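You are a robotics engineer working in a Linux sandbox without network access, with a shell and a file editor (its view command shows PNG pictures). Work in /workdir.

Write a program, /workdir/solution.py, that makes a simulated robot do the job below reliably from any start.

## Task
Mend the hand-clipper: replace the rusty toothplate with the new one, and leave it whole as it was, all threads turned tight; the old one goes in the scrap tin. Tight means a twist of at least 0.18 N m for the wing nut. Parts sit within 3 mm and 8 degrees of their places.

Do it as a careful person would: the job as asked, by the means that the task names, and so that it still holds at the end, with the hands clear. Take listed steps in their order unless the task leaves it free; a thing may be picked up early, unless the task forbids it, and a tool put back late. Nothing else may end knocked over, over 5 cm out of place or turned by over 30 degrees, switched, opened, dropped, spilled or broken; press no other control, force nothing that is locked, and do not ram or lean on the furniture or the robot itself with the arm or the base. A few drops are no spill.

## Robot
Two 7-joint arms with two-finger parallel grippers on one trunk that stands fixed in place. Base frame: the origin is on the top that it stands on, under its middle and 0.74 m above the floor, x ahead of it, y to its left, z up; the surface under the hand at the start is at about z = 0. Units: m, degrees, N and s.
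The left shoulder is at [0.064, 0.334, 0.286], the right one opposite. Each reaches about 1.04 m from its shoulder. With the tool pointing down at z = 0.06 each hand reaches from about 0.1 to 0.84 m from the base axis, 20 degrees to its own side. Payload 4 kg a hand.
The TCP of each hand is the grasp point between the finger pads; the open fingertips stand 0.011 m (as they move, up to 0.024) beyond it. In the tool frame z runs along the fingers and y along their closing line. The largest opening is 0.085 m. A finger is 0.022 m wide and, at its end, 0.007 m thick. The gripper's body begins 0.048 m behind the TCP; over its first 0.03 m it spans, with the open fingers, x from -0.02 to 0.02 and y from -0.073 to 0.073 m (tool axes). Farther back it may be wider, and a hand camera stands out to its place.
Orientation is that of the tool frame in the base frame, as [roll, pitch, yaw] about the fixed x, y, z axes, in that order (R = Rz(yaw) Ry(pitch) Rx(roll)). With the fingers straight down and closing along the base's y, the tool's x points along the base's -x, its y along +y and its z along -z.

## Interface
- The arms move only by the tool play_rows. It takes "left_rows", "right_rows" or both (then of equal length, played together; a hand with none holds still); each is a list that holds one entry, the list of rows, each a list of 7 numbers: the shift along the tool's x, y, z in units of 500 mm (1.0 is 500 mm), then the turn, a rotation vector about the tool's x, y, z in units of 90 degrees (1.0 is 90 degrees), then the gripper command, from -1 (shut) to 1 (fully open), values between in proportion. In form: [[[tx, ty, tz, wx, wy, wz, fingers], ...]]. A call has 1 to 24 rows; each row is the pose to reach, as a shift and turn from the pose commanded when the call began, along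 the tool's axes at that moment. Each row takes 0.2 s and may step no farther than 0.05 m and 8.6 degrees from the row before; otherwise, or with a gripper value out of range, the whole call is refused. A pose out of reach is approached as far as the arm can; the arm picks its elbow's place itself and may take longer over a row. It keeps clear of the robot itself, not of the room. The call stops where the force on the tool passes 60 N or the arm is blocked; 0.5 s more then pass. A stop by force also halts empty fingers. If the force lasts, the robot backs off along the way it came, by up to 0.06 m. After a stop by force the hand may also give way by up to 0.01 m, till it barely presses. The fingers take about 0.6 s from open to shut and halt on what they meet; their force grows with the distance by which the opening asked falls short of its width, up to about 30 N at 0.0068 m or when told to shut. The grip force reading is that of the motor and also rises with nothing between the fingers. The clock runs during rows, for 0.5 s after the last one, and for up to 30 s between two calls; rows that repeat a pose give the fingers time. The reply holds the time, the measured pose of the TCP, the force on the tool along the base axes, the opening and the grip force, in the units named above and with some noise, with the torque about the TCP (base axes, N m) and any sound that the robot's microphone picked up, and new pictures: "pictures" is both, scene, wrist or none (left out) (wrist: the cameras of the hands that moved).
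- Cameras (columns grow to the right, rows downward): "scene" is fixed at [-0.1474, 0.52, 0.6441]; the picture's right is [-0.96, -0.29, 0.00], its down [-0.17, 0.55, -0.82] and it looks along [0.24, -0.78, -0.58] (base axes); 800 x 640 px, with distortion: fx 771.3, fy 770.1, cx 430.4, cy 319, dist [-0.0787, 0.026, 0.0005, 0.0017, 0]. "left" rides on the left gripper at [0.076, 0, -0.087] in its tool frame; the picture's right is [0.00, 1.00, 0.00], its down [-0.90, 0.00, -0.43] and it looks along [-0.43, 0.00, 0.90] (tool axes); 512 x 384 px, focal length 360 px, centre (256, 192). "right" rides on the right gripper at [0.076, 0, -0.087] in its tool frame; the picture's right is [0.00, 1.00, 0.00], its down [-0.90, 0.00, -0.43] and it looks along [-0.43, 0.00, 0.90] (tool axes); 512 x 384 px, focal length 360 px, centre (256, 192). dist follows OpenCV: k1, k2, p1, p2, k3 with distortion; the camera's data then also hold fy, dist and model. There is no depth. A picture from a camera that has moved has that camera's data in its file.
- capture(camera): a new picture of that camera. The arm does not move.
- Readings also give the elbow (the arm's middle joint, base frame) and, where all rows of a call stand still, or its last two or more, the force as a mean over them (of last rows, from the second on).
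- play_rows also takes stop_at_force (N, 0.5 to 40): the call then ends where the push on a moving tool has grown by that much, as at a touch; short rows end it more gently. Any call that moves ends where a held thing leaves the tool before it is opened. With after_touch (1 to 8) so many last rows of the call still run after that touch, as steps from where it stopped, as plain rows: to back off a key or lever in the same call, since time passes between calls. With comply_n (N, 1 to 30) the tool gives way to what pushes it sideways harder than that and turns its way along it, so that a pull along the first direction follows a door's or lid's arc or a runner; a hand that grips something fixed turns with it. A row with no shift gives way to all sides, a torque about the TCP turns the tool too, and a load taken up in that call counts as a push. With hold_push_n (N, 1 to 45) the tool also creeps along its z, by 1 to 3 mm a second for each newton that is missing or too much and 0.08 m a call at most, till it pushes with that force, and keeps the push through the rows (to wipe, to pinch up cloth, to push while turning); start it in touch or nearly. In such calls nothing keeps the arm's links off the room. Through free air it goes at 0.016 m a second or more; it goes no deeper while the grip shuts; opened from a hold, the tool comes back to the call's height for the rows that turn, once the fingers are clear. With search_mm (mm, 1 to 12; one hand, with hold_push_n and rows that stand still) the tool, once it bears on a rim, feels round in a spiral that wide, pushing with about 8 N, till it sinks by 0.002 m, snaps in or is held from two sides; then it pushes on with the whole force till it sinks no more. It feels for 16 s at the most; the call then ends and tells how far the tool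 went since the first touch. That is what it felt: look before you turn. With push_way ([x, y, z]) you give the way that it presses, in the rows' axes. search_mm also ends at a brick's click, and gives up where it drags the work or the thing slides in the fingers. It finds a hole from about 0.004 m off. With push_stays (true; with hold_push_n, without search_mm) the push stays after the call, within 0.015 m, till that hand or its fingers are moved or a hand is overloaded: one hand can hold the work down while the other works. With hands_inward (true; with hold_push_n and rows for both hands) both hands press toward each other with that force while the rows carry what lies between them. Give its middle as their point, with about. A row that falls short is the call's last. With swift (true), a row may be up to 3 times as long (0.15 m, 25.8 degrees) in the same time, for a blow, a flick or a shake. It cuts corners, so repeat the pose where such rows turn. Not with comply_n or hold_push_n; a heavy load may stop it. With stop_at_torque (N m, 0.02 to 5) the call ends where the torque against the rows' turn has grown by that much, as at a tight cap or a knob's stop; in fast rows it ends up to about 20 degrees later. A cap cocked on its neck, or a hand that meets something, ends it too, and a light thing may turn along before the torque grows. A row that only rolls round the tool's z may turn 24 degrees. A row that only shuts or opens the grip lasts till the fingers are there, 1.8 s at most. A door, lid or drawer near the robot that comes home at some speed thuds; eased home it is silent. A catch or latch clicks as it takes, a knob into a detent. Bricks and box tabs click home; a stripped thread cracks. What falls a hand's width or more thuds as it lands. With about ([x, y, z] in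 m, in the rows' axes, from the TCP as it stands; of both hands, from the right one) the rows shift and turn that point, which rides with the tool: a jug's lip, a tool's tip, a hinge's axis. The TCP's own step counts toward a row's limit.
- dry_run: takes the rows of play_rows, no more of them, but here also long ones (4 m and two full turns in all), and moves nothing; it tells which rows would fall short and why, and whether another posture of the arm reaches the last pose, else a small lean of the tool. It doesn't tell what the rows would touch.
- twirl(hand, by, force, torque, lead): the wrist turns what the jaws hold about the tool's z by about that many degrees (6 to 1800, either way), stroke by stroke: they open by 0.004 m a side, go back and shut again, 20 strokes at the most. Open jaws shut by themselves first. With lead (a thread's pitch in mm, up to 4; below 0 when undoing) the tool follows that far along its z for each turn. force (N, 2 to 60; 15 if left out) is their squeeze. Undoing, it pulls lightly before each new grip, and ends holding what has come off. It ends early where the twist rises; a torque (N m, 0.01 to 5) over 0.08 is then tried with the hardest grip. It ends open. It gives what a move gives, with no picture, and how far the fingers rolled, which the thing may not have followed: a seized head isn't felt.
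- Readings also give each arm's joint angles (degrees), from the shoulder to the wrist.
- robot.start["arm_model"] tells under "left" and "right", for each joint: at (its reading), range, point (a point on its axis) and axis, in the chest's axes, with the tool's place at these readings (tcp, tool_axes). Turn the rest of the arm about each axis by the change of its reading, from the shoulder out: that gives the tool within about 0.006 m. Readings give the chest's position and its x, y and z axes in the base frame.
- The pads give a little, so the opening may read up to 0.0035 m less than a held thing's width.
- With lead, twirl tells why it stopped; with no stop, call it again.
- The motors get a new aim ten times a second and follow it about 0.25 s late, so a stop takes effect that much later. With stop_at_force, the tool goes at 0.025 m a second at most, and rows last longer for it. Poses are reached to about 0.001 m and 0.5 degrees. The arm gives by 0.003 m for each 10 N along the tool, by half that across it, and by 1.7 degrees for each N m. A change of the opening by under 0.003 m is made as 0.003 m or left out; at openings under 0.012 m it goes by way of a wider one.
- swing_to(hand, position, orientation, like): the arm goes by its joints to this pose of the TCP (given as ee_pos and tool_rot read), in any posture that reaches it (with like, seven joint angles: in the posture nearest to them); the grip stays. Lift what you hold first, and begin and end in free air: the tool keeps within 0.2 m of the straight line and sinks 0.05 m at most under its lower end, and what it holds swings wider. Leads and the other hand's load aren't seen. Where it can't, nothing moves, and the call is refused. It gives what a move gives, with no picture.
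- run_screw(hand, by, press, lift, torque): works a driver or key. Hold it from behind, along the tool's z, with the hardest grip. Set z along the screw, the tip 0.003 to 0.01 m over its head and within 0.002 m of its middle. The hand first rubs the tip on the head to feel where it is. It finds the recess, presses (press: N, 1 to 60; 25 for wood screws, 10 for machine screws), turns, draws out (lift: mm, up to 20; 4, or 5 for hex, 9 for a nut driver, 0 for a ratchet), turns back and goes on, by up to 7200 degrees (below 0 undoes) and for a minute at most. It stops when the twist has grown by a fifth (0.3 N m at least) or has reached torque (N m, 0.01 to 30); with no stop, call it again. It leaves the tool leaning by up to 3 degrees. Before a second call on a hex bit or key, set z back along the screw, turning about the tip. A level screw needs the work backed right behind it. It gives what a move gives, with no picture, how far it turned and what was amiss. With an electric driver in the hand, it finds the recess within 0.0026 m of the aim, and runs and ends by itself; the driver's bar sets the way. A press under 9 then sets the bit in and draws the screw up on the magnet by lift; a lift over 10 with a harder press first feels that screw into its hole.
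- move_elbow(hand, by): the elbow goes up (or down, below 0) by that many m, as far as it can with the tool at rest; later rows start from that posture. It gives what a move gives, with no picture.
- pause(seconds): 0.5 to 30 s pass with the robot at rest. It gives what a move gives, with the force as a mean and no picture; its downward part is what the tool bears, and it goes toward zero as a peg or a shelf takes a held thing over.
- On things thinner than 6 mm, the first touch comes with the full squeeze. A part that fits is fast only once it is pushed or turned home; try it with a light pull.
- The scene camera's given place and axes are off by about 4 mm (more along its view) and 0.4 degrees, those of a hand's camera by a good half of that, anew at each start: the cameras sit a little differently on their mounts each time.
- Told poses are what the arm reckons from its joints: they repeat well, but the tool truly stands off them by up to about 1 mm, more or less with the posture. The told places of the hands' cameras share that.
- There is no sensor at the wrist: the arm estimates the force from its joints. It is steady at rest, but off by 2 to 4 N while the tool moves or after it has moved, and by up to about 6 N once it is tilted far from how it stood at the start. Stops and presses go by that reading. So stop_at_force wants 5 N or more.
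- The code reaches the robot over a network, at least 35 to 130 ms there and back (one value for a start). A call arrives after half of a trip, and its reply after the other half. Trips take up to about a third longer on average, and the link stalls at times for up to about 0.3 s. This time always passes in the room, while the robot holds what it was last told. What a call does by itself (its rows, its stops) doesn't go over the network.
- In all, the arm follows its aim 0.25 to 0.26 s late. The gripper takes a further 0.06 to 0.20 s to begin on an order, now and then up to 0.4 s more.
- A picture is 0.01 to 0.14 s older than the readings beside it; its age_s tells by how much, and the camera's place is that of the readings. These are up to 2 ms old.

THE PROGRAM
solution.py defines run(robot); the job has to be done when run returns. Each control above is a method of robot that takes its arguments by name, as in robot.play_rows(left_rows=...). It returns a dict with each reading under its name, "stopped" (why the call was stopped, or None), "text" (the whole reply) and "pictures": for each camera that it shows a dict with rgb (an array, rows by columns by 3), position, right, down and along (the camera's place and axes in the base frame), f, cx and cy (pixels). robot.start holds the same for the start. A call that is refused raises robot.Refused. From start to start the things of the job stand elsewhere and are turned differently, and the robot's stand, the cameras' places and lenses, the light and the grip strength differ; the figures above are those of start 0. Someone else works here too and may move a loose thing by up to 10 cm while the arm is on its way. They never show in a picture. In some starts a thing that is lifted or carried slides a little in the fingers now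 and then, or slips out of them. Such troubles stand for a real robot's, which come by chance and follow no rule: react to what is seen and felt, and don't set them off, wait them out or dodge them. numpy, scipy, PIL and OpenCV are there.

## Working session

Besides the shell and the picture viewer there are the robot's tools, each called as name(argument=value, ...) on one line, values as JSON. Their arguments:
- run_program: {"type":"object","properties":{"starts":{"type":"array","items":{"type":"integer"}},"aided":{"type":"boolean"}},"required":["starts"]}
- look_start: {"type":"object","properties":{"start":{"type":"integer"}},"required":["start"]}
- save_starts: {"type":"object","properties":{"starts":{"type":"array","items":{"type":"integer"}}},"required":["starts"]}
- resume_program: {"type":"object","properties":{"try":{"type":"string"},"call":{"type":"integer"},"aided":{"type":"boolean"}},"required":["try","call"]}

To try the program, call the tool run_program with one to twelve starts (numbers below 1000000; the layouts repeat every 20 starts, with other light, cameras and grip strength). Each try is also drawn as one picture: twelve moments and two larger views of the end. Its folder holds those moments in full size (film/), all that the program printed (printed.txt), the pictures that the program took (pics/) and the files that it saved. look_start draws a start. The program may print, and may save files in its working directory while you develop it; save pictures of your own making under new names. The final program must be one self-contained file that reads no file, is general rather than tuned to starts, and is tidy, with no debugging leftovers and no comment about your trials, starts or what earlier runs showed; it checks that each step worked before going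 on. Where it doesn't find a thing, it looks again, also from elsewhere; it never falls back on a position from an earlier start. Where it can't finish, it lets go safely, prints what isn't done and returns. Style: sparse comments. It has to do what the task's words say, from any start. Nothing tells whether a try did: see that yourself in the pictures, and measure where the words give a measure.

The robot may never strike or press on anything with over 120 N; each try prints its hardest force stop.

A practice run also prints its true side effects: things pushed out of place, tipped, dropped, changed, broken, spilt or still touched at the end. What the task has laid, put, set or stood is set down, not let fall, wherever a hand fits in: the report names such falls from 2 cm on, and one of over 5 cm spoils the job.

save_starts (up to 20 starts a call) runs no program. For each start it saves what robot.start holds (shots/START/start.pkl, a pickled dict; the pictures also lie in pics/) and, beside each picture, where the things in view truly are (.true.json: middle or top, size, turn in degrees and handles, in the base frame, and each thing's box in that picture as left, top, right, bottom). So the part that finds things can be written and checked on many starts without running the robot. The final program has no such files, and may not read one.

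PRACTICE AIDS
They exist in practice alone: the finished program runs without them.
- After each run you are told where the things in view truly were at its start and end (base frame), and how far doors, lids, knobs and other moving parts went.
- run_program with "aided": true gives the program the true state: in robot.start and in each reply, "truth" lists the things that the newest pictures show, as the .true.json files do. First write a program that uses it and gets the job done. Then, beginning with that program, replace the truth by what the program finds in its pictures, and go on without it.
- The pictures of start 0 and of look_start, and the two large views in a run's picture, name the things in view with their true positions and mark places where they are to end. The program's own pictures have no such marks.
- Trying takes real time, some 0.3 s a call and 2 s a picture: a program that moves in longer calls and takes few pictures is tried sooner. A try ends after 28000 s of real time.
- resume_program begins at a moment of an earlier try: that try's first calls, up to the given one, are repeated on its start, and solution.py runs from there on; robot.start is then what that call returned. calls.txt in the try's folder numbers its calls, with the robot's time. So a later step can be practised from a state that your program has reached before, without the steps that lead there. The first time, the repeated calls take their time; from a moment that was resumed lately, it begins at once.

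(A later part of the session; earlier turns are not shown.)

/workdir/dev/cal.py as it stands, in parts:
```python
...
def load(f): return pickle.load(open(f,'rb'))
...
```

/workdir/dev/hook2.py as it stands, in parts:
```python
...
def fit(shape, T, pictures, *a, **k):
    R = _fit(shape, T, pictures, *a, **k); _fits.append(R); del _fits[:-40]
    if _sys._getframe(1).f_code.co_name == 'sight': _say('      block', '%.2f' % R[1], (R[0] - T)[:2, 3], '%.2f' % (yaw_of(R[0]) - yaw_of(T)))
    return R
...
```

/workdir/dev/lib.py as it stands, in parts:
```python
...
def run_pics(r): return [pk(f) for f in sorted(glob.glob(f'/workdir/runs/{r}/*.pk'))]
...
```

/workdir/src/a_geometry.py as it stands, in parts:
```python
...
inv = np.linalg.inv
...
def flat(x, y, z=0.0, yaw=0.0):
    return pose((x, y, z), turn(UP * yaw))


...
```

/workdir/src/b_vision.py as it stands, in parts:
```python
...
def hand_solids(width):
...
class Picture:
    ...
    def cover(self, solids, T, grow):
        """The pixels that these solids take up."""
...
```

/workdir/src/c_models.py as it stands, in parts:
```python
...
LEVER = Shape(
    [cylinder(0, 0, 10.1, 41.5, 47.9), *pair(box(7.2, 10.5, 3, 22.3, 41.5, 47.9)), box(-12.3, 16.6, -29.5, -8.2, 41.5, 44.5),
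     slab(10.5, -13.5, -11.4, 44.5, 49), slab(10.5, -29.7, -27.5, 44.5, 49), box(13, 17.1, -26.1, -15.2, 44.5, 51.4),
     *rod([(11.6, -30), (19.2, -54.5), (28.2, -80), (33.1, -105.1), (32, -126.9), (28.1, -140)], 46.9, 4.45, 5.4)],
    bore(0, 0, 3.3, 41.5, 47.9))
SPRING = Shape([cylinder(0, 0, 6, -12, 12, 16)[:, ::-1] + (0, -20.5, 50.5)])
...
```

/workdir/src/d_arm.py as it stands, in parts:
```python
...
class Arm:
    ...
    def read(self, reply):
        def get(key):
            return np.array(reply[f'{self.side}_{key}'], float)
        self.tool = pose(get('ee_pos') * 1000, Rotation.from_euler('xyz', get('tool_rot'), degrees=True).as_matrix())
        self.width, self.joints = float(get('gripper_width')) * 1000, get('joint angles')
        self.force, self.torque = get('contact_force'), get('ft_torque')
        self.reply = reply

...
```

```bash
cd /workdir; cat > /tmp/a.py <<'E'
exec(open('/workdir/dev/lib.py').read())
for r in ('013_start5','014_start5','019_start16'):
  P=run_pics(r); wood=pickle.load(open(sorted(glob.glob(f'/workdir/runs/{r}/*.sv'))[-1],'rb'))['wood']
  for p in P[11:]:
    st=p.d['state']['parts']
    if st['head cover'][2] or st['spring'][0] is None: continue
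    T=st['spring'][0]; m=p.cover(SPRING.solids,T,0)&~p.cover(hand_solids(p.width),p.tool,1)
    if m.sum()<900: continue
    w=(p.tint-wood)[...,0]; l=p.cover(LEVER.solids,st['finger lever'][0],0)&~p.cover(SPRING.solids,T,5)
    S,sc=fit(SPRING,T,[p],(2,0.3,0,0,0,1),T@flat(0,-20.5,50),[(LEVER,st['finger lever'][0])])
    print(p.name[4:30],m.sum(),np.percentile(w[m],[10,30,50]),'lever',np.percentile(w[l],[2,10,50]),'all',np.percentile(w[~p.cover(SPRING.solids,T,15)],[0.1,1]),'%.2f'%sc,(inv(T)@S)[:2,3])
E
python /tmp/a.py | awk 'NR%2==1'
```

```text
start5/023_reach_for-pick 1819 [-1.36 -1.2  -1.09] lever [-0.55 -0.52 -0.5 ] all [-0.55 -0.53] 0.49 [0.39 0.4 ]
start5/025_set_down-f 3301 [-1.36 -1.19 -1.09] lever [-0.58 -0.54 -0.5 ] all [-0.57 -0.53] 0.30 [0.33 0.16]
start5/050_reach_for-pick 1816 [-1.3  -1.15 -1.02] lever [-0.55 -0.52 -0.5 ] all [-0.53 -0.51] 0.46 [ 0.06 -0.34]
start5/052_sight-enter 3398 [-1.36 -1.22 -1.12] lever [-0.57 -0.54 -0.51] all [-0.55 -0.54] 0.26 [-0.02 -0.62]
start5/054_put_on-lambda 3356 [-1.37 -1.22 -1.12] lever [-0.58 -0.54 -0.51] all [-0.55 -0.54] 0.22 [-0.2   0.52]
start5/056_put_on-lambda 1676 [-1.36 -1.2  -1.08] lever [-0.55 -0.53 -0.5 ] all [-0.55 -0.53] 0.29 [-0.72  0.38]
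start5/060_sight-enter 1635 [-0.4  -0.4  -0.39] lever [-0.54 -0.53 -0.39] all [-0.56 -0.52] 0.02 [ 0.18 -0.04]
start5/062_put_on-lambda 2205 [-0.41 -0.37 -0.37] lever [-0.54 -0.52 -0.4 ] all [-0.55 -0.5 ] 0.14 [ 0.02 -0.35]
start16/024_pick-f 3206 [-1.39 -1.24 -1.13] lever [-0.58 -0.55 -0.51] all [-0.57 -0.56] 0.31 [-0.2  -0.05]
start16/026_park-work 2083 [-1.28 -1.14 -1.04] lever [-0.6  -0.53 -0.48] all [-0.53 -0.5 ] 0.35 [-0.84 -0.03]
start16/047_pick-f 3278 [-1.31 -1.15 -1.04] lever [-0.6  -0.53 -0.48] all [-0.54 -0.51] 0.42 [-0.24  0.53]
start16/049_sight-enter 3168 [-1.4  -1.23 -1.11] lever [-0.62 -0.55 -0.53] all [-0.56 -0.55] 0.47 [0.33 0.86]
start16/053_sight-enter 1421 [-0.49 -0.4  -0.4 ] lever [-0.55 -0.53 -0.39] all [-0.57 -0.52] 0.19 [-0.71 -1.21]
```

```bash
cd /workdir; ls; wc -l src/*.py dev/*; cat src/a_geometry.py src/b_vision.py
```

```text
__pycache__
dev
pics
runs
shots
solution.py
src
start0
   152 src/a_geometry.py
   224 src/b_vision.py
    40 src/c_models.py
   150 src/d_arm.py
    84 src/e_bench.py
   320 src/f_hand.py
   214 src/g_job.py
    79 dev/base0.py
    11 dev/build.sh
    51 dev/cal.py
     1 dev/cal16.npy
     1 dev/cal5.npy
    21 dev/cal5.py
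    17 dev/e1.py
    29 dev/e2.py
    33 dev/e3.py
    15 dev/e4.py
    21 dev/e5.py
    64 dev/e6.py
    47 dev/e7.py
    18 dev/e8.py
    11 dev/e9.py
    29 dev/geo.py
    27 dev/hook.py
   101 dev/hook2.py
    60 dev/kin0.py
    60 dev/lib.py
    44 dev/models_p.py
    19 dev/mont.py
    21 dev/mv0.py
    22 dev/og.py
    56 dev/refine.py
    15 dev/t1.py
    19 dev/t2.py
    19 dev/x1.py
    10 dev/x2.py
  2105 total
"""Mend the hand-clipper. Lengths are in mm and angles in degrees, except at the robot's interface."""
import copy

import cv2
import numpy as np
from scipy import ndimage
from scipy.spatial import ConvexHull
from scipy.spatial.transform import Rotation

UP = np.array([0.0, 0.0, 1.0])
inv = np.linalg.inv
norm = np.linalg.norm


def unit(v):
    return v / np.maximum(norm(v, axis=-1, keepdims=True), 1e-9)


def wrap(angle):
    return (angle + 180) % 360 - 180


def turn(vector):
    return Rotation.from_rotvec(vector, degrees=True).as_matrix()


def rotvec(R):
    return Rotation.from_matrix(R[:3, :3]).as_rotvec(degrees=True)


def pose(p=(0, 0, 0), R=np.eye(3)):
    T = np.eye(4)
    T[:3, :3], T[:3, 3] = R[:3, :3], p
    return T


def flat(x, y, z=0.0, yaw=0.0):
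    return pose((x, y, z), turn(UP * yaw))


def raised(T, dz):
    return flat(0, 0, dz) @ T


def apply(T, points):
    return np.asarray(points, float) @ T[:3, :3].T + T[:3, 3]


def yaw_of(T):
    return np.degrees(np.arctan2(T[1, 0] - T[0, 1], T[0, 0] + T[1, 1]))


def angle(a, b):
    return np.degrees(np.arctan2(norm(np.cross(a, b)), np.dot(a, b)))


def align(a, b):
    """The least turn that takes direction a to b."""
    axis = np.cross(a, b)
    if norm(axis) < 1e-6:
        axis = np.cross(a, np.eye(3)[np.argmin(np.abs(a))])
    return turn(unit(axis) * angle(a, b))


def box(x0, x1, y0, y1, z0, z1):
    return np.array([(x, y, z) for x in (x0, x1) for y in (y0, y1) for z in (z0, z1)], float)


def circle(x, y, z, r, n=24):
    a = np.arange(n) * 2 * np.pi / n
    return np.c_[x + r * np.cos(a), y + r * np.sin(a), np.full(n, z)]


def cylinder(x, y, r, z0, z1, n=24):
    return np.vstack([circle(x, y, z0, r, n), circle(x, y, z1, r, n)])


def rod(nodes, z, r, tall=None):
    nodes, solids = np.array([(x, y, z) for x, y in nodes], float), []
    ring = circle(0, 0, 0, 1, 12)
    for a, b in zip(nodes, nodes[1:]):
        section = np.outer(ring[:, 0], unit(np.cross(b - a, UP))) * r + np.outer(ring[:, 1], UP) * (tall or r)
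        solids.append(np.vstack([a + section, b + section]))
    return solids


def pair(solid, axis=0):
    return [solid, solid * np.where(np.arange(3) == axis, -1, 1)]


class Shape:
    """Convex solids, and marks: outlines of holes or print, anticlockwise as seen from outside."""

    def __init__(self, solids, marks=(), step=1.5):
        self.solids = [np.asarray(s, float) for s in solids]
        hulls = [ConvexHull(s) for s in self.solids]
        faces = [np.unique(h.equations.round(5), axis=0) for h in hulls]
        self.planes = np.vstack(faces)
        self.first = np.cumsum([0] + [len(f) for f in faces[:-1]])
        self.corners = np.vstack(self.solids)
        self.low, self.high = self.corners.min(0), self.corners.max(0)
        self.middle = (self.low + self.high) / 2
        self.radius = norm(self.corners - self.middle, axis=1).max()
        vertices = np.vstack([self.corners, *marks])
        edges, start = [], 0
        for k, hull in enumerate(hulls):
            normals = hull.equations[:, :3]
            for i, others in enumerate(hull.neighbors):
                for corner, j in enumerate(others):
                    if i < j and normals[i] @ normals[j] < 0.9999:
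                        edges.append([*(start + np.delete(hull.simplices[i], corner)), k, *normals[i], *normals[j]])
            start += len(hull.points)
        for mark in marks:
            normal = unit(np.cross(mark[1] - mark[0], mark[2] - mark[1]))
            edges += [[start + i, start + (i + 1) % len(mark), -1, *normal, *normal] for i in range(len(mark))]
            start += len(mark)
        edges = np.array(edges)
        ends = edges[:, :2].astype(int)
        spans = vertices[ends[:, 1]] - vertices[ends[:, 0]]
        counts = np.maximum(np.round(norm(spans, axis=1) / step), 1).astype(int)
        which = np.repeat(np.arange(len(edges)), counts)
        share = np.concatenate([(np.arange(c) + 0.5) / c for c in counts])
        points = vertices[ends[which, 0]] + spans[which] * share[:, None]
        n1, n2, owner = edges[which, 3:6], edges[which, 6:9], edges[which, 2]
        sharp = (n1 * n2).sum(1) < 0.6
        inward = np.where(sharp, -0.1, 0)[:, None]
        keep = (owner < 0) | ((self.depth(points + 0.3 * n1 + inward * n2) < 0) & (self.depth(points + 0.3 * n2 + inward * n1) < 0))
        self.points, self.tangents, self.n1, self.n2 = points[keep], unit(spans[which])[keep], n1[keep], n2[keep]
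        self.marked = owner[keep] < 0
        self.sharp = sharp[keep]
        self.length = (norm(spans, axis=1) / counts)[which][keep]
        self.bias = np.zeros(len(self.points))

    def depth(self, points):
        """How far inside each point lies; below 0 it is at least that far outside."""
        gaps = points @ self.planes[:, :3].T + self.planes[:, 3]
        return -np.maximum.reduceat(gaps, self.first, axis=1).min(1)

    def hides(self, points, eye, margin):
        a = points @ self.planes[:, :3].T + self.planes[:, 3] - margin
        slope = self.planes[:, :3] @ eye + self.planes[:, 3] - margin - a
        t = -a / np.where(np.abs(slope) < 1e-9, 1e-9, slope)
        enter = np.maximum.reduceat(np.where(slope < 0, t, 0), self.first, axis=1)
        leave = np.minimum.reduceat(np.where(slope < 0, 1, t), self.first, axis=1)
        return (np.maximum(enter, 0) < np.minimum(leave, 1)).any(1)

    def outline(self, eye):
        """Indices of the edge points that are seen from eye."""
        sight = unit(eye - self.points)
        a, b = (sight * self.n1).sum(1), (sight * self.n2).sum(1)
        index = np.flatnonzero(np.where(self.marked, a > 0.25, (a * b < 0) | (self.sharp & (a > 0.12) & (b > 0.12))))
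        return index[~self.hides(self.points[index], eye, -0.25)]


def finger_reach(width):
    """How far the fingertips stand beyond the TCP."""
    return np.sqrt(57.15 ** 2 - (width / 2 - 5.5) ** 2) - 32.5


def hand_solids(width):
    h, tip = width / 2, finger_reach(width)
    pad = box(-11, 11, h, h + 7.5, tip - 38, tip)
    finger = np.array([(x, h + y, tip + z) for x in (-13.5, 13.5) for y, z in ((6, -18), (12, -19), (32, -50), (24, -58), (2, -46))])
    link = np.array([(x, y, z) for x in (-19.5, 19.5) for y, z in ((h + 1, tip - 40), (h + 12, tip - 40), (6, -68), (20, -74))])
    strut = np.array([(x, y, z) for x in (-14, 14) for y, z in ((h + 20, tip - 48), (h + 32, tip - 48), (h + 32, -75), (28, -75))])
    return [s for solid in (pad, finger, link, strut) for s in pair(solid, 1)]


HANDS = {}


def hand_shape(width):
    width = round(width)
    if width not in HANDS:
        HANDS[width] = Shape(hand_solids(width), step=5)
    return HANDS[width]


class Picture:
    def __init__(self, data, tool=None, width=None):
        axes = np.stack([data['right'], data['down'], data['along']], 1)
        self.told = pose(np.array(data['position']) * 1000, Rotation.from_matrix(axes).as_matrix())
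        self.place(np.eye(4))
        self.focal = np.array([data['f'], data.get('fy', data['f'])], float)
        self.centre = np.array([data['cx'], data['cy']], float)
        self.dist = np.array(data['dist'], float) if data.get('dist') is not None else np.zeros(5)
        self.rgb = np.asarray(data['rgb'])
        self.size = np.array(self.rgb.shape[1::-1])
        r, g, b = cv2.split(cv2.GaussianBlur(self.rgb.astype(np.float32), (0, 0), 0.7))
        light = (r + g + b) / 3 + 20
        self.features = cv2.merge([13 * np.sqrt(light), 130 * (r - b) / light, 130 * (r + b - 2 * g) / light * 0.7])
        r, g, b = np.log([r + 8, g + 8, b + 8])
        self.tint = cv2.GaussianBlur(cv2.merge([r - b, r + b - 2 * g, (r + g + b) / 3]), (0, 0), 0.8)
        self.tool, self.width, self.cached = tool, width, None

    def place(self, mount):
        self.camera = self.told @ mount
        self.eye, self.view = self.camera[:3, 3], inv(self.camera)

    def project(self, points):
        local = apply(self.view, points)
        xy = local[..., :2] / np.maximum(local[..., 2:], 1)
        if self.dist.any():
            k1, k2, p1, p2, k3 = self.dist[:5]
            x, y = xy[..., 0], xy[..., 1]
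            r2 = np.minimum(x * x + y * y, 1.2)
            gain = 1 + r2 * (k1 + r2 * (k2 + r2 * k3))
            xy = np.stack([x * gain + 2 * p1 * x * y + p2 * (r2 + 2 * x * x), y * gain + p1 * (r2 + 2 * y * y) + 2 * p2 * x * y], -1)
        return xy * self.focal + self.centre

    def ground(self, pixels, z):
        """Where the rays through these pixels meet the height z."""
        K = np.array([[self.focal[0], 0, self.centre[0]], [0, self.focal[1], self.centre[1]], [0, 0, 1]])
        xy = cv2.undistortPoints(np.reshape(pixels, (-1, 1, 2)).astype(float), K, self.dist)[:, 0]
        rays = np.c_[xy, np.ones(len(xy))] @ self.camera[:3, :3].T
        return (self.eye + rays * (z - self.eye[2]) / np.minimum(rays[:, 2:], -1e-3)).reshape(*np.shape(pixels)[:-1], 3)

    def inside(self, pixels, border=3):
        return ((pixels >= border) & (pixels < self.size - border)).all(-1)

    def sample(self, image, pixels):
        pixels = pixels.astype(np.float32)
        return cv2.remap(image, pixels[..., 0], pixels[..., 1], cv2.INTER_LINEAR, borderMode=cv2.BORDER_REPLICATE)

    def cover(self, solids, T, grow):
        """The pixels that these solids take up."""
        mask = np.zeros(self.rgb.shape[:2], np.uint8)
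        for solid in solids:
            points = apply(T, solid)
            if apply(self.view, points)[:, 2].min() > 5:
                cv2.fillConvexPoly(mask, cv2.convexHull(self.project(points).round().astype(np.int32)), 1)
        return cv2.dilate(mask, np.ones((2 * grow + 1,) * 2, np.uint8)) > 0

    def ridges(self):
        """For twelve directions, how well an edge near each pixel faces that way."""
        if self.cached is None:
            gx, gy = (cv2.Sobel(self.features, cv2.CV_32F, *d, scale=1 / 8) for d in ((1, 0), (0, 1)))
            a, b, energy = (cv2.GaussianBlur(v.sum(2), (0, 0), 0.7) for v in (gx * gx - gy * gy, 2 * gx * gy, gx * gx + gy * gy))
            facing = [np.maximum((a * np.cos(t) + b * np.sin(t)) / (energy + 30), 0) ** 3 for t in np.arange(12) * np.pi / 6]
            self.cached = np.array([cv2.dilate(f.astype(np.float32), np.ones((3, 3), np.uint8)) for f in facing])
            self.cached -= 0.6 * self.cached.mean(0)
            self.cached[:, [0, -1]] = self.cached[:, :, [0, -1]] = 0
        return self.cached

    def edges(self, shape, T, others=(), clip=True):
        """The shape's visible edge points: their indices, places, pixels and normals in the picture."""
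        index = shape.outline(apply(inv(T), self.eye))
        points = apply(T, shape.points[index])
        pixels = self.project(points)
        along = self.project(points + shape.tangents[index] @ T[:3, :3].T) - pixels
        seen = norm(along, axis=1) * norm(points - self.eye, axis=1) > 0.3 * self.focal[0]
        screens = [(s, S, -0.25) for s, S in others]
        if clip:
            seen &= self.inside(pixels)
            screens.append((hand_shape(self.width), self.tool, 1.0))
        for screen, S, margin in screens:
            S = inv(S)
            seen[seen] = ~screen.hides(apply(S, points[seen]), apply(S, self.eye), margin)
        index, normals = index[seen], unit(along[seen])[:, ::-1] * (-1, 1)
        return index, points[seen], pixels[seen] + normals * shape.bias[index, None], normals

    def match(self, pixels, normals, reach):
        """For each edge point the offset to the likeliest edge in the picture, and that edge's quality."""
        n = int(np.ceil(2 * reach + 2)) * 2
        steps = np.arange(-n, n + 1) / 2
        line = pixels[:, None] + steps[None, :, None] * normals[:, None]
        side = np.c_[normals[:, 1], -normals[:, 0]][:, None] * 1.2
        left, mid, right = (self.sample(self.features, line + k * side) for k in (-1, 0, 1))
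        profile = (left + mid + right) / 3
        across = norm(profile[:, 2:] - profile[:, :-2], axis=2)
        lengthwise = norm(left - right, axis=2)[:, 1:-1] / 2.4
        quality = across ** 2 / (across ** 2 + 2 * lengthwise ** 2 + 6.0 ** 2)
        a, b, c = across[:, :-2], across[:, 1:-1], across[:, 2:]
        merit = np.where((b >= a) & (b > c), quality[:, 1:-1] * b ** 0.3, 0) * np.exp(-0.5 * (steps[2:-2] / reach) ** 2)
        rows, k = np.arange(len(pixels)), merit.argmax(1)
        a, b, c = a[rows, k], b[rows, k], c[rows, k]
        offsets = steps[2:-2][k] + np.clip(0.25 * (a - c) / np.minimum(a - 2 * b + c, -1e-6), -0.25, 0.25)
        return offsets, quality[:, 1:-1][rows, k] * (merit[rows, k] > 0)

    def jacobian(self, points, normals, pivot):
        """Pixels along the normals for each mm and degree that the points move about the pivot."""
        local = apply(self.view, points)
        n = normals * self.focal
        rate = (np.c_[n, -(n * local[:, :2]).sum(1) / local[:, 2]] / local[:, 2:]) @ self.view[:3, :3]
        return np.c_[rate, np.radians(np.cross(points - pivot, rate))]


def nudge(T, step, pivot):
    return pose(pivot + step[:3], turn(step[3:])) @ pose(-pivot) @ T


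def weigh(shape, index, offsets, quality, reach):
    return quality * shape.length[index] / (1 + (offsets / (0.6 * reach)) ** 2)


def fit(shape, T, pictures, slack, frame=None, others=(), reaches=(4, 2.5, 1.5, 1, 0.8)):
    """Move the shape till its edges lie on the pictures'. slack: how far it is expected to go along and about frame's axes."""
    frame = pose(apply(T, shape.middle)) if frame is None else frame
    pivot, axes = frame[:3, 3], np.kron(np.eye(2), frame[:3, :3])
    stiffness, moved, score = np.diag(np.maximum(slack, 1e-3) ** -2.0), np.zeros(6), 0.0
    for reach in reaches:
        H, g, found, total = stiffness.copy(), -stiffness @ moved, 0.0, 10.0
        for picture in pictures:
            index, points, pixels, normals = picture.edges(shape, T, others)
            if len(index):
                offsets, quality = picture.match(pixels, normals, reach)
                J = picture.jacobian(points, normals, pivot) @ axes
                weights = weigh(shape, index, offsets, quality, reach)
                H += J.T @ (J * weights[:, None])
                g += J.T @ (weights * offsets)
                found += (shape.length[index] * quality * np.exp(-offsets ** 2 / 2)).sum()
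                total += shape.length[index].sum()
        step = np.linalg.solve(H, g)
        T, moved, score = nudge(T, axes @ step, pivot), moved + step, found / total
    return T, score


def imprint(shape, T, picture, others):
    """A copy of the shape with the edges just as this picture shows them."""
    index, _, pixels, normals = picture.edges(shape, T, others)
    seen = copy.copy(shape)
    seen.bias, seen.length = shape.bias.copy(), 0.15 * shape.length
    if len(index):
        offsets, quality = picture.match(pixels, normals, 1)
        good = (np.abs(offsets) < 1.5) & (quality > 0.3)
        seen.bias[index[good]], seen.length[index[good]] = offsets[good], (shape.length[index] * quality)[good]
    return seen


def sweep(shape, rest, picture, mask, keep, yaws=360):
    """The likeliest poses of a shape that lies as in rest, with its middle on a pixel of the mask."""
    middle, guesses = apply(rest, shape.middle), []
    rest = flat(-middle[0], -middle[1]) @ rest
    pixels = np.argwhere(mask[::2, ::2])[:, ::-1] * 2
    if not len(pixels):
        return []
    spots = picture.ground(pixels, middle[2]) * (1, 1, 0)
    tiles = pixels // 72 @ (1, 100)
    for tile in np.unique(tiles):
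        near, best = spots[tiles == tile], []
        centre = near.mean(0)
        distance = norm(picture.eye - centre)
        for yaw in np.arange(0, yaws, np.clip(0.7 * distance / shape.radius, 3, 15)):
            _, points, _, normals = picture.edges(shape, flat(*centre, yaw) @ rest, clip=False)
            if len(points) > 12 and distance < 900:
                some = np.linspace(0, len(points) - 1, 80).astype(int)
                way = np.round(np.arctan2(normals[some, 1], normals[some, 0]) * 12 / np.pi).astype(int) % 12
                u = np.clip(picture.project(points[some] - centre + near[:, None]).round(), 0, picture.size - 1).astype(int)
                scores = picture.ridges()[way, u[..., 1], u[..., 0]].mean(1)
                best.append((scores.max(), flat(*near[scores.argmax()], yaw) @ rest))
        guesses += sorted(best, key=lambda g: -g[0])[:3]
    return sorted(guesses, key=lambda g: -g[0])[:keep]


def calibrate(shape, T, pictures, others):
    """The camera's true place on its mount, and with it that of a shape that stands on the table."""
    mount = np.eye(4)
    stiffness, moved = np.diag(np.array([3, 3, 3, 0.5, 0.5, 0.5, 20, 20, 5]) ** -2.0), np.zeros(9)
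    for reach in (8, 6, 4, 4, 3, 2, 2, 1.5, 1, 1, 0.8, 0.8):
        H, g = stiffness.copy(), -stiffness @ moved
        for picture in pictures:
            picture.place(mount)
            index, points, pixels, normals = picture.edges(shape, T, [(other, T) for other in others])
            if len(index):
                offsets, quality = picture.match(pixels, normals, reach)
                J = np.c_[-picture.jacobian(points, normals, picture.eye) @ np.kron(np.eye(2), picture.camera[:3, :3]),
                          picture.jacobian(points, normals, T[:3, 3])[:, [0, 1, 5]]]
                weights = weigh(shape, index, offsets, quality, reach) / 20
                H += J.T @ (J * weights[:, None])
                g += J.T @ (weights * offsets)
        step = np.linalg.solve(H, g)
        mount, moved = mount @ pose(step[:3], turn(step[3:6])), moved + step
        T = nudge(T, np.array([*step[6:8], 0, 0, 0, step[8]]), T[:3, 3])
    for picture in pictures:
        picture.place(mount)
    return mount, T
```

```bash
cd /workdir; cat src/c_models.py src/d_arm.py src/e_bench.py
```

```text
def bore(x, y, r, z0, z1):
    return [circle(x, y, z1, r, 16), circle(x, y, z0, r, 16)[::-1]]


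def slab(half, y0, y1, z0, z1):
    return box(-half, half, y0, y1, z0, z1)


# The clipper's parts are drawn as assembled: origin on the table under the stud, y toward the teeth.
STUD_TOP, PIN_TOP = 78.0, 41.0
BLOCK = Shape(
    [slab(54.5, -143.8, 49.5, 0, 30), slab(24.1, -28.1, 24.7, 30, 35), slab(24.1, 23, 36.1, 30, 34.3),
     *pair(box(22.2, 43.8, -25.9, 1.9, 30, 37)), box(18, 43.8, -111.7, -94.2, 30, 41.5), box(-43.8, -18, -111.7, -94.2, 30, 35),
     cylinder(0, 0, 2.9, 35, STUD_TOP, 12), *pair(cylinder(14, 16.8, 1.8, 35, PIN_TOP, 8)), cylinder(-9.9, -19.3, 1.8, 35, PIN_TOP, 8)],
    [circle(x, y, 30.3, 3.7, 16) for x in (-46, 46) for y in (38, -132)] + [circle(x, -12, 38.6, 3.8, 16) for x in (-34, 34)], step=2.5)
PLATE = Shape(
    [slab(21.1, 9.1, 24.9, 35, 37.7), slab(21.1, 24.9, 33.5, 35, 37.3), slab(5.7, 13.4, 23.3, 37.7, 49)],
    bore(14, 16.8, 2.8, 35, 37.7) + bore(-14, 16.8, 2.8, 35, 37.7))
HANDLE = Shape(
    [cylinder(0, 0, 9.2, 35, 40.8), slab(8, 4.5, 12.4, 38.5, 40.8), box(-16.9, 3.1, -34.2, -7.8, 35, 40.8),
     box(-16.9, -13.4, -26.1, -15.5, 40.8, 51.4),
     *rod([(-9.6, -31), (-16.9, -54.5), (-25.9, -80), (-30.9, -105.2), (-30.1, -127.4), (-25.9, -141.8)], 40.4, 4.45, 5.4),
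     *rod([(-26, -70.3), (-34.8, -67.6), (-42.1, -58.4)], 40.9, 2.3)],
    bore(0, 0, 3.3, 35, 40.8) + bore(-10, -19.3, 2.6, 35, 40.8))
LEVER = Shape(
    [cylinder(0, 0, 10.1, 41.5, 47.9), *pair(box(7.2, 10.5, 3, 22.3, 41.5, 47.9)), box(-12.3, 16.6, -29.5, -8.2, 41.5, 44.5),
     slab(10.5, -13.5, -11.4, 44.5, 49), slab(10.5, -29.7, -27.5, 44.5, 49), box(13, 17.1, -26.1, -15.2, 44.5, 51.4),
     *rod([(11.6, -30), (19.2, -54.5), (28.2, -80), (33.1, -105.1), (32, -126.9), (28.1, -140)], 46.9, 4.45, 5.4)],
    bore(0, 0, 3.3, 41.5, 47.9))
SPRING = Shape([cylinder(0, 0, 6, -12, 12, 16)[:, ::-1] + (0, -20.5, 50.5)])
COVER = Shape(
    [slab(21.5, -30, 26.9, 57.7, 62), *pair(box(18.8, 21.5, -30, 26.9, 40, 57.7)), slab(18.8, 24.5, 26.9, 40, 57.7)],
    bore(0, 0, 3.5, 57.7, 62) + [np.array([(-7, 14.3, 62), (7, 14.3, 62), (0, 23.8, 62)])])
WASHER = Shape([cylinder(0, 0, 10.2, 62, 69.8)], bore(0, 0, 3, 62, 69.8))
WING = [(6, 71.8), (13.7, 76), (16.1, 84.7), (15.6, 88.6), (9.1, 87.1), (6.2, 78.9)]
NUT = Shape([cylinder(0, 0, 7.2, 70, 78.9), *pair(np.array([(x, y, z) for x, z in WING for y in (-2, 2)]))], bore(0, 0, 3.1, 70, 78.9))
CLIPPER = Shape(BLOCK.solids[:6] + COVER.solids[:1] + HANDLE.solids[4:9] + LEVER.solids[7:], step=6)
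TIN = Shape([slab(53, -41, 41, 0, 4), *pair(box(50, 55, -42.5, 42.5, 0, 24)), *pair(slab(55, 38, 42.5, 0, 24), 1)], step=4)


DOWN = np.diag([-1.0, 1.0, -1.0])
SHOULDERS = {'left': np.array([60.0, 330.0, 286.0]), 'right': np.array([60.0, -330.0, 286.0])}
UPPER_ARM, FOREARM, HAND = 420.8, 314.4, 309.5
LENS, GAZE = np.array([76.0, 0.0, -87.0]), 25.5


class Trouble(Exception):
    """A step went wrong, and may be tried again."""


class Slipped(Trouble):
    pass


def tool_pose(p, yaw, tilt=0.0):
    """Fingers down; at yaw 0 they close along y with the camera toward -x. Tilt lowers the camera's side."""
    return pose(p, turn(UP * yaw) @ DOWN @ turn([0, -tilt, 0]))


def view_pose(target, yaw, distance, slant=GAZE):
    """The tool pose whose camera looks at the target, that many degrees off the vertical."""
    T = tool_pose((0, 0, 0), yaw, slant - GAZE)
    return pose(target - apply(T, LENS + turn([0, -GAZE, 0]) @ UP * distance), T)


def lean(T):
    return rotvec(align(-UP, T[:3, 2]))


def heading(T):
    return yaw_of(turn(-lean(T)) @ T[:3, :3] @ DOWN)


def headed(T, yaw):
    return pose(T[:3, 3], turn(lean(T)) @ turn(UP * yaw) @ DOWN)


def bearing(v):
    return np.degrees(np.arctan2(v[1], v[0]))


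def posture(T):
    """The left arm with its elbow up: mm left to the ends of its reach, wrist roll, and elbow and wrist points."""
    shoulder, wrist = SHOULDERS['left'], apply(T, (0, 0, -HAND))
    line = wrist - shoulder
    d = np.clip(norm(line), 120, UPPER_ARM + FOREARM - 1)
    across = unit(np.cross(UP, line))
    elbow = shoulder + UPPER_ARM * turn(-across * np.degrees(np.arccos((UPPER_ARM ** 2 + d * d - FOREARM ** 2) / (2 * UPPER_ARM * d)))) @ unit(line)
    bend = np.cross(wrist - elbow, T[:3, 2])
    bend = unit(bend * np.sign(bend @ across) + 20 * across)
    roll = wrap(180 + np.degrees(np.arctan2(np.cross(bend, T[:3, 1]) @ T[:3, 2], bend @ T[:3, 1])))
    room = min(norm(line) - 245, 722 - norm(line), norm(line[:2]) - 150, 5 * (112 - angle(wrist - elbow, T[:3, 2])))
    return room, roll, elbow, wrist


def between(A, B, spin, shares):
    a, b, yaw = lean(A), lean(B), heading(A)
    return [pose(A[:3, 3] + (B[:3, 3] - A[:3, 3]) * s, turn(a + (b - a) * s) @ turn(UP * (yaw + spin * s)) @ DOWN) for s in shares]


class Arm:
    def __init__(self, robot, side):
        self.robot, self.side, self.mount = robot, side, np.eye(4)
        self.read(robot.start)
        self.aim, self.opening = self.tool.copy(), self.width

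    def read(self, reply):
        def get(key):
            return np.array(reply[f'{self.side}_{key}'], float)
        self.tool = pose(get('ee_pos') * 1000, Rotation.from_euler('xyz', get('tool_rot'), degrees=True).as_matrix())
        self.width, self.joints = float(get('gripper_width')) * 1000, get('joint angles')
        self.force, self.torque = get('contact_force'), get('ft_torque')
        self.reply = reply

    @property
    def place(self):
        return self.tool

    def rows(self, poses, openings):
        steps = [inv(self.aim) @ T for T in poses]
        return {self.side + '_rows': [[[float(v) for v in (*S[:3, 3] / 500, *rotvec(S) / 90, np.clip(w / 42.5 - 1, -1, 1))]
                                       for S, w in zip(steps, openings)]]}

    def play(self, poses, openings=None, **options):
        """Returns None when the rows ran to their end, else 'touch', 'short' or 'blocked'."""
        openings = openings or [self.opening] * len(poses)
        for i in range(0, len(poses), 24):
            part = poses[i:i + 24]
            self.read(self.robot.play_rows(**self.rows(part, openings[i:i + 24]), **options))
            stopped, self.opening = self.reply['stopped'] or '', openings[i:i + 24][-1]
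            if "row's line" in stopped:
                line = [T for A, B in zip([self.aim] + part, part) for T in between(A, B, wrap(heading(B) - heading(A)), np.linspace(0, 1, 11))]
                self.aim = min(line, key=lambda T: norm((T - self.tool)[:3] * (50, 50, 50, 1)))
                return 'touch'
            if stopped or 'out of reach' in self.reply['text']:
                self.aim = self.tool.copy()
                if 'left the tool' in stopped:
                    raise Slipped('it slipped out of the fingers')
                return 'touch' if 'asked' in stopped else 'blocked' if stopped else 'short'
            self.aim = part[-1].copy()
        return None

    def spin(self, T):
        """The turn about the vertical to T that the wrist's range allows."""
        least = wrap(heading(T) - heading(self.aim))
        if self.side == 'right' or abs(least) < 25 and norm(T[:3, 3] - self.aim[:3, 3]) < 120:
            return least
        (_, now, _, wrist), (_, then, _, goal) = posture(self.aim), posture(T)
        now += 360 * round((self.joints[6] - now) / 360)
        now += wrap(bearing(goal - SHOULDERS['left']) - bearing(wrist - SHOULDERS['left']))
        rolls = {s: then + 360 * round((now - s - then) / 360) for s in (least, least - 360, least + 360)}
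        return min(rolls, key=lambda s: abs(s) + 25 * max(abs(rolls[s]) - 175, 0))

    def move(self, T, opening=None, pace=40, spin=None, **options):
        spin = self.spin(T) if spin is None else spin
        n = int(np.ceil(max(norm(T[:3, 3] - self.aim[:3, 3]) / pace, (abs(spin) + norm(lean(T) - lean(self.aim))) / 8, 1)))
        return self.play(between(self.aim, T, spin, np.arange(1, n + 1) / n), None if opening is None else [opening] * n, **options)

    def grip(self, opening):
        self.play([self.aim], [opening])

    def miss(self, T, point):
        return apply(T, point) - apply(self.tool, point)

    def settle(self, T, point=(0, 0, 0), within=0.4, tries=4):
        """Take out the arm's steady error at a point of the tool."""
        for _ in range(tries):
            if np.abs(self.miss(T, point)).max() <= within and norm(rotvec(inv(T) @ self.tool)) < 0.45:
                break
            error = inv(self.aim) @ self.tool
            self.aim = self.aim @ pose(0.7 * error[:3, 3], turn(0.7 * rotvec(error)))
            self.move(T)

    def twist(self):
        """The torque about the vertical, as a mean at rest."""
        readings = []
        for _ in range(3):
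            self.read(self.robot.pause(seconds=0.5))
            readings.append(self.torque[2])
        return np.mean(readings)

    def raise_elbow(self):
        self.read(self.robot.move_elbow(hand=self.side, by=0.3))

    def picture(self):
        picture = Picture(self.robot.capture(camera=self.side)['pictures'][self.side], self.tool, self.width)
        picture.place(self.mount)
        return picture


POLE = np.array([(0, 0, 110), (-54, 0, 310), (-215, 0, 900)], float)
ROBOT = [cylinder(0, 0, 52, 0, 90), box(-110, 77, -32, 32, 90, 112), *(np.vstack([circle(*a, 22), circle(*b, 22)]) for a, b in zip(POLE, POLE[1:])),
         cylinder(60, 330, 58, 0, 900), cylinder(60, -330, 62, 0, 900)]
BODY = Shape([cylinder(0, 0, 46, z - 30, z, 16) for z in range(-68, -310, -40)] + [box(40, 97, -49, 49, -117, -70)], step=8).points


def hand_points(opening):
    return np.vstack([hand_shape(opening).points, BODY])


def strain(T):
    """Zero where the left arm holds this pose with ease, and the more the nearer it is to its limits or to the trunk."""
    room, roll, elbow, wrist = posture(T)
    forearm = elbow + np.linspace(0, 1, 12)[:, None] * (wrist - elbow)
    gap = norm(np.cross(forearm - POLE[0], unit(POLE[2] - POLE[0])), axis=1).min()
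    return max(25 - room, 0) + max(abs(roll) - 165, 0) + max(100 - gap, 0)


class Bench:
    """A map of the table: how high whatever stands on it may reach."""
    CELL, CORNER, SIZE, TALL = 3.0, np.array([-160.0, -560.0]), (300, 380), 300.0

    def __init__(self, pictures):
        tints = np.vstack([p.tint[::4, ::4].reshape(-1, 3) for p in pictures])
        self.wood = np.median(tints[tints[:, 0] > np.percentile(tints[:, 0], [10, 85]).mean()], 0)
        self.heights = np.full(self.SIZE, self.TALL, np.float32)
        self.centres = np.dstack([*np.indices(self.SIZE) * self.CELL + self.CORNER[:, None, None], np.zeros(self.SIZE)])
        for picture in pictures:
            self.carve(picture)
        self.explain(ROBOT[:4], np.eye(4))

    def wooden(self, picture):
        warm, purple, light = np.moveaxis(picture.tint - self.wood, 2, 0)
        return (warm > -0.2) & (warm < 0.3) & (np.abs(purple) < 0.11) & (light > -0.9)

    def red(self, picture):
        warm, purple, _ = np.moveaxis(picture.tint - self.wood, 2, 0)
        return (warm > 0.1) & (purple > 0.4)

    def carve(self, picture):
        """Wherever the camera sees the bare top, the way there is free."""
        bare = cv2.morphologyEx(self.wooden(picture).astype(np.uint8), cv2.MORPH_OPEN, np.ones((5, 5), np.uint8))
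        _, labels, stats, _ = cv2.connectedComponentsWithStats(bare)
        free = (bare > 0) & (stats[:, cv2.CC_STAT_AREA] > 0.06 * bare.size)[labels]
        free &= ~picture.cover(hand_solids(picture.width), picture.tool, 2)
        free = cv2.copyMakeBorder(cv2.medianBlur(free.astype(np.uint8), 5)[1:-1, 1:-1], 1, 1, 1, 1, cv2.BORDER_CONSTANT)
        for z in np.arange(0, min(self.TALL, picture.eye[2] - 60), 10):
            seen = picture.sample(free, picture.project(self.centres + UP * z)) > 0
            self.heights[seen] = np.minimum(self.heights[seen], z)

    def cells(self, points):
        return np.clip(((points[..., :2] - self.CORNER) / self.CELL).round().astype(int), 0, np.array(self.SIZE) - 1)

    def at(self, relief, points):
        i = self.cells(points)
        return relief[i[..., 0], i[..., 1]]

    def tops(self, solids):
        tops = np.zeros(self.SIZE, np.float32)
        for solid in sorted(solids, key=lambda s: s[:, 2].max()):
            cv2.fillConvexPoly(tops, cv2.convexHull(self.cells(solid)[:, ::-1].astype(np.int32)), float(solid[:, 2].max()))
        return tops

    def widen(self, relief, margin):
        return cv2.dilate(relief, cv2.getStructuringElement(cv2.MORPH_ELLIPSE, (2 * round(margin / self.CELL) + 1,) * 2))

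    def explain(self, solids, T):
        """A thing of known shape stands here, and is kept track of by itself from now on."""
        self.heights[self.widen(self.tops([apply(T, s) for s in solids]), 12) > 0] = 0

    def relief(self, things, margin):
        return self.widen(np.maximum(self.heights, self.tops(ROBOT + [apply(T, s) for shape, T in things for s in shape.solids])), margin)

    def clearance(self, relief, points):
        return (points[..., 2] - self.at(relief, points)).min()

    def odd(self, picture, z, grow=0):
        """Pixels that show something low other than the bare top."""
        mask = cv2.dilate((~self.wooden(picture)).astype(np.uint8), np.ones((2 * grow + 1,) * 2, np.uint8)) > 0
        spots = picture.ground(np.moveaxis(np.indices(mask.shape)[::-1], 0, 2), z)
        low = self.at(cv2.dilate(cv2.erode(self.heights, np.ones((5, 5), np.uint8)), np.ones((9, 9), np.uint8)), spots) < z + 110
        return mask & low & ~picture.cover(hand_solids(picture.width), picture.tool, 3)
```

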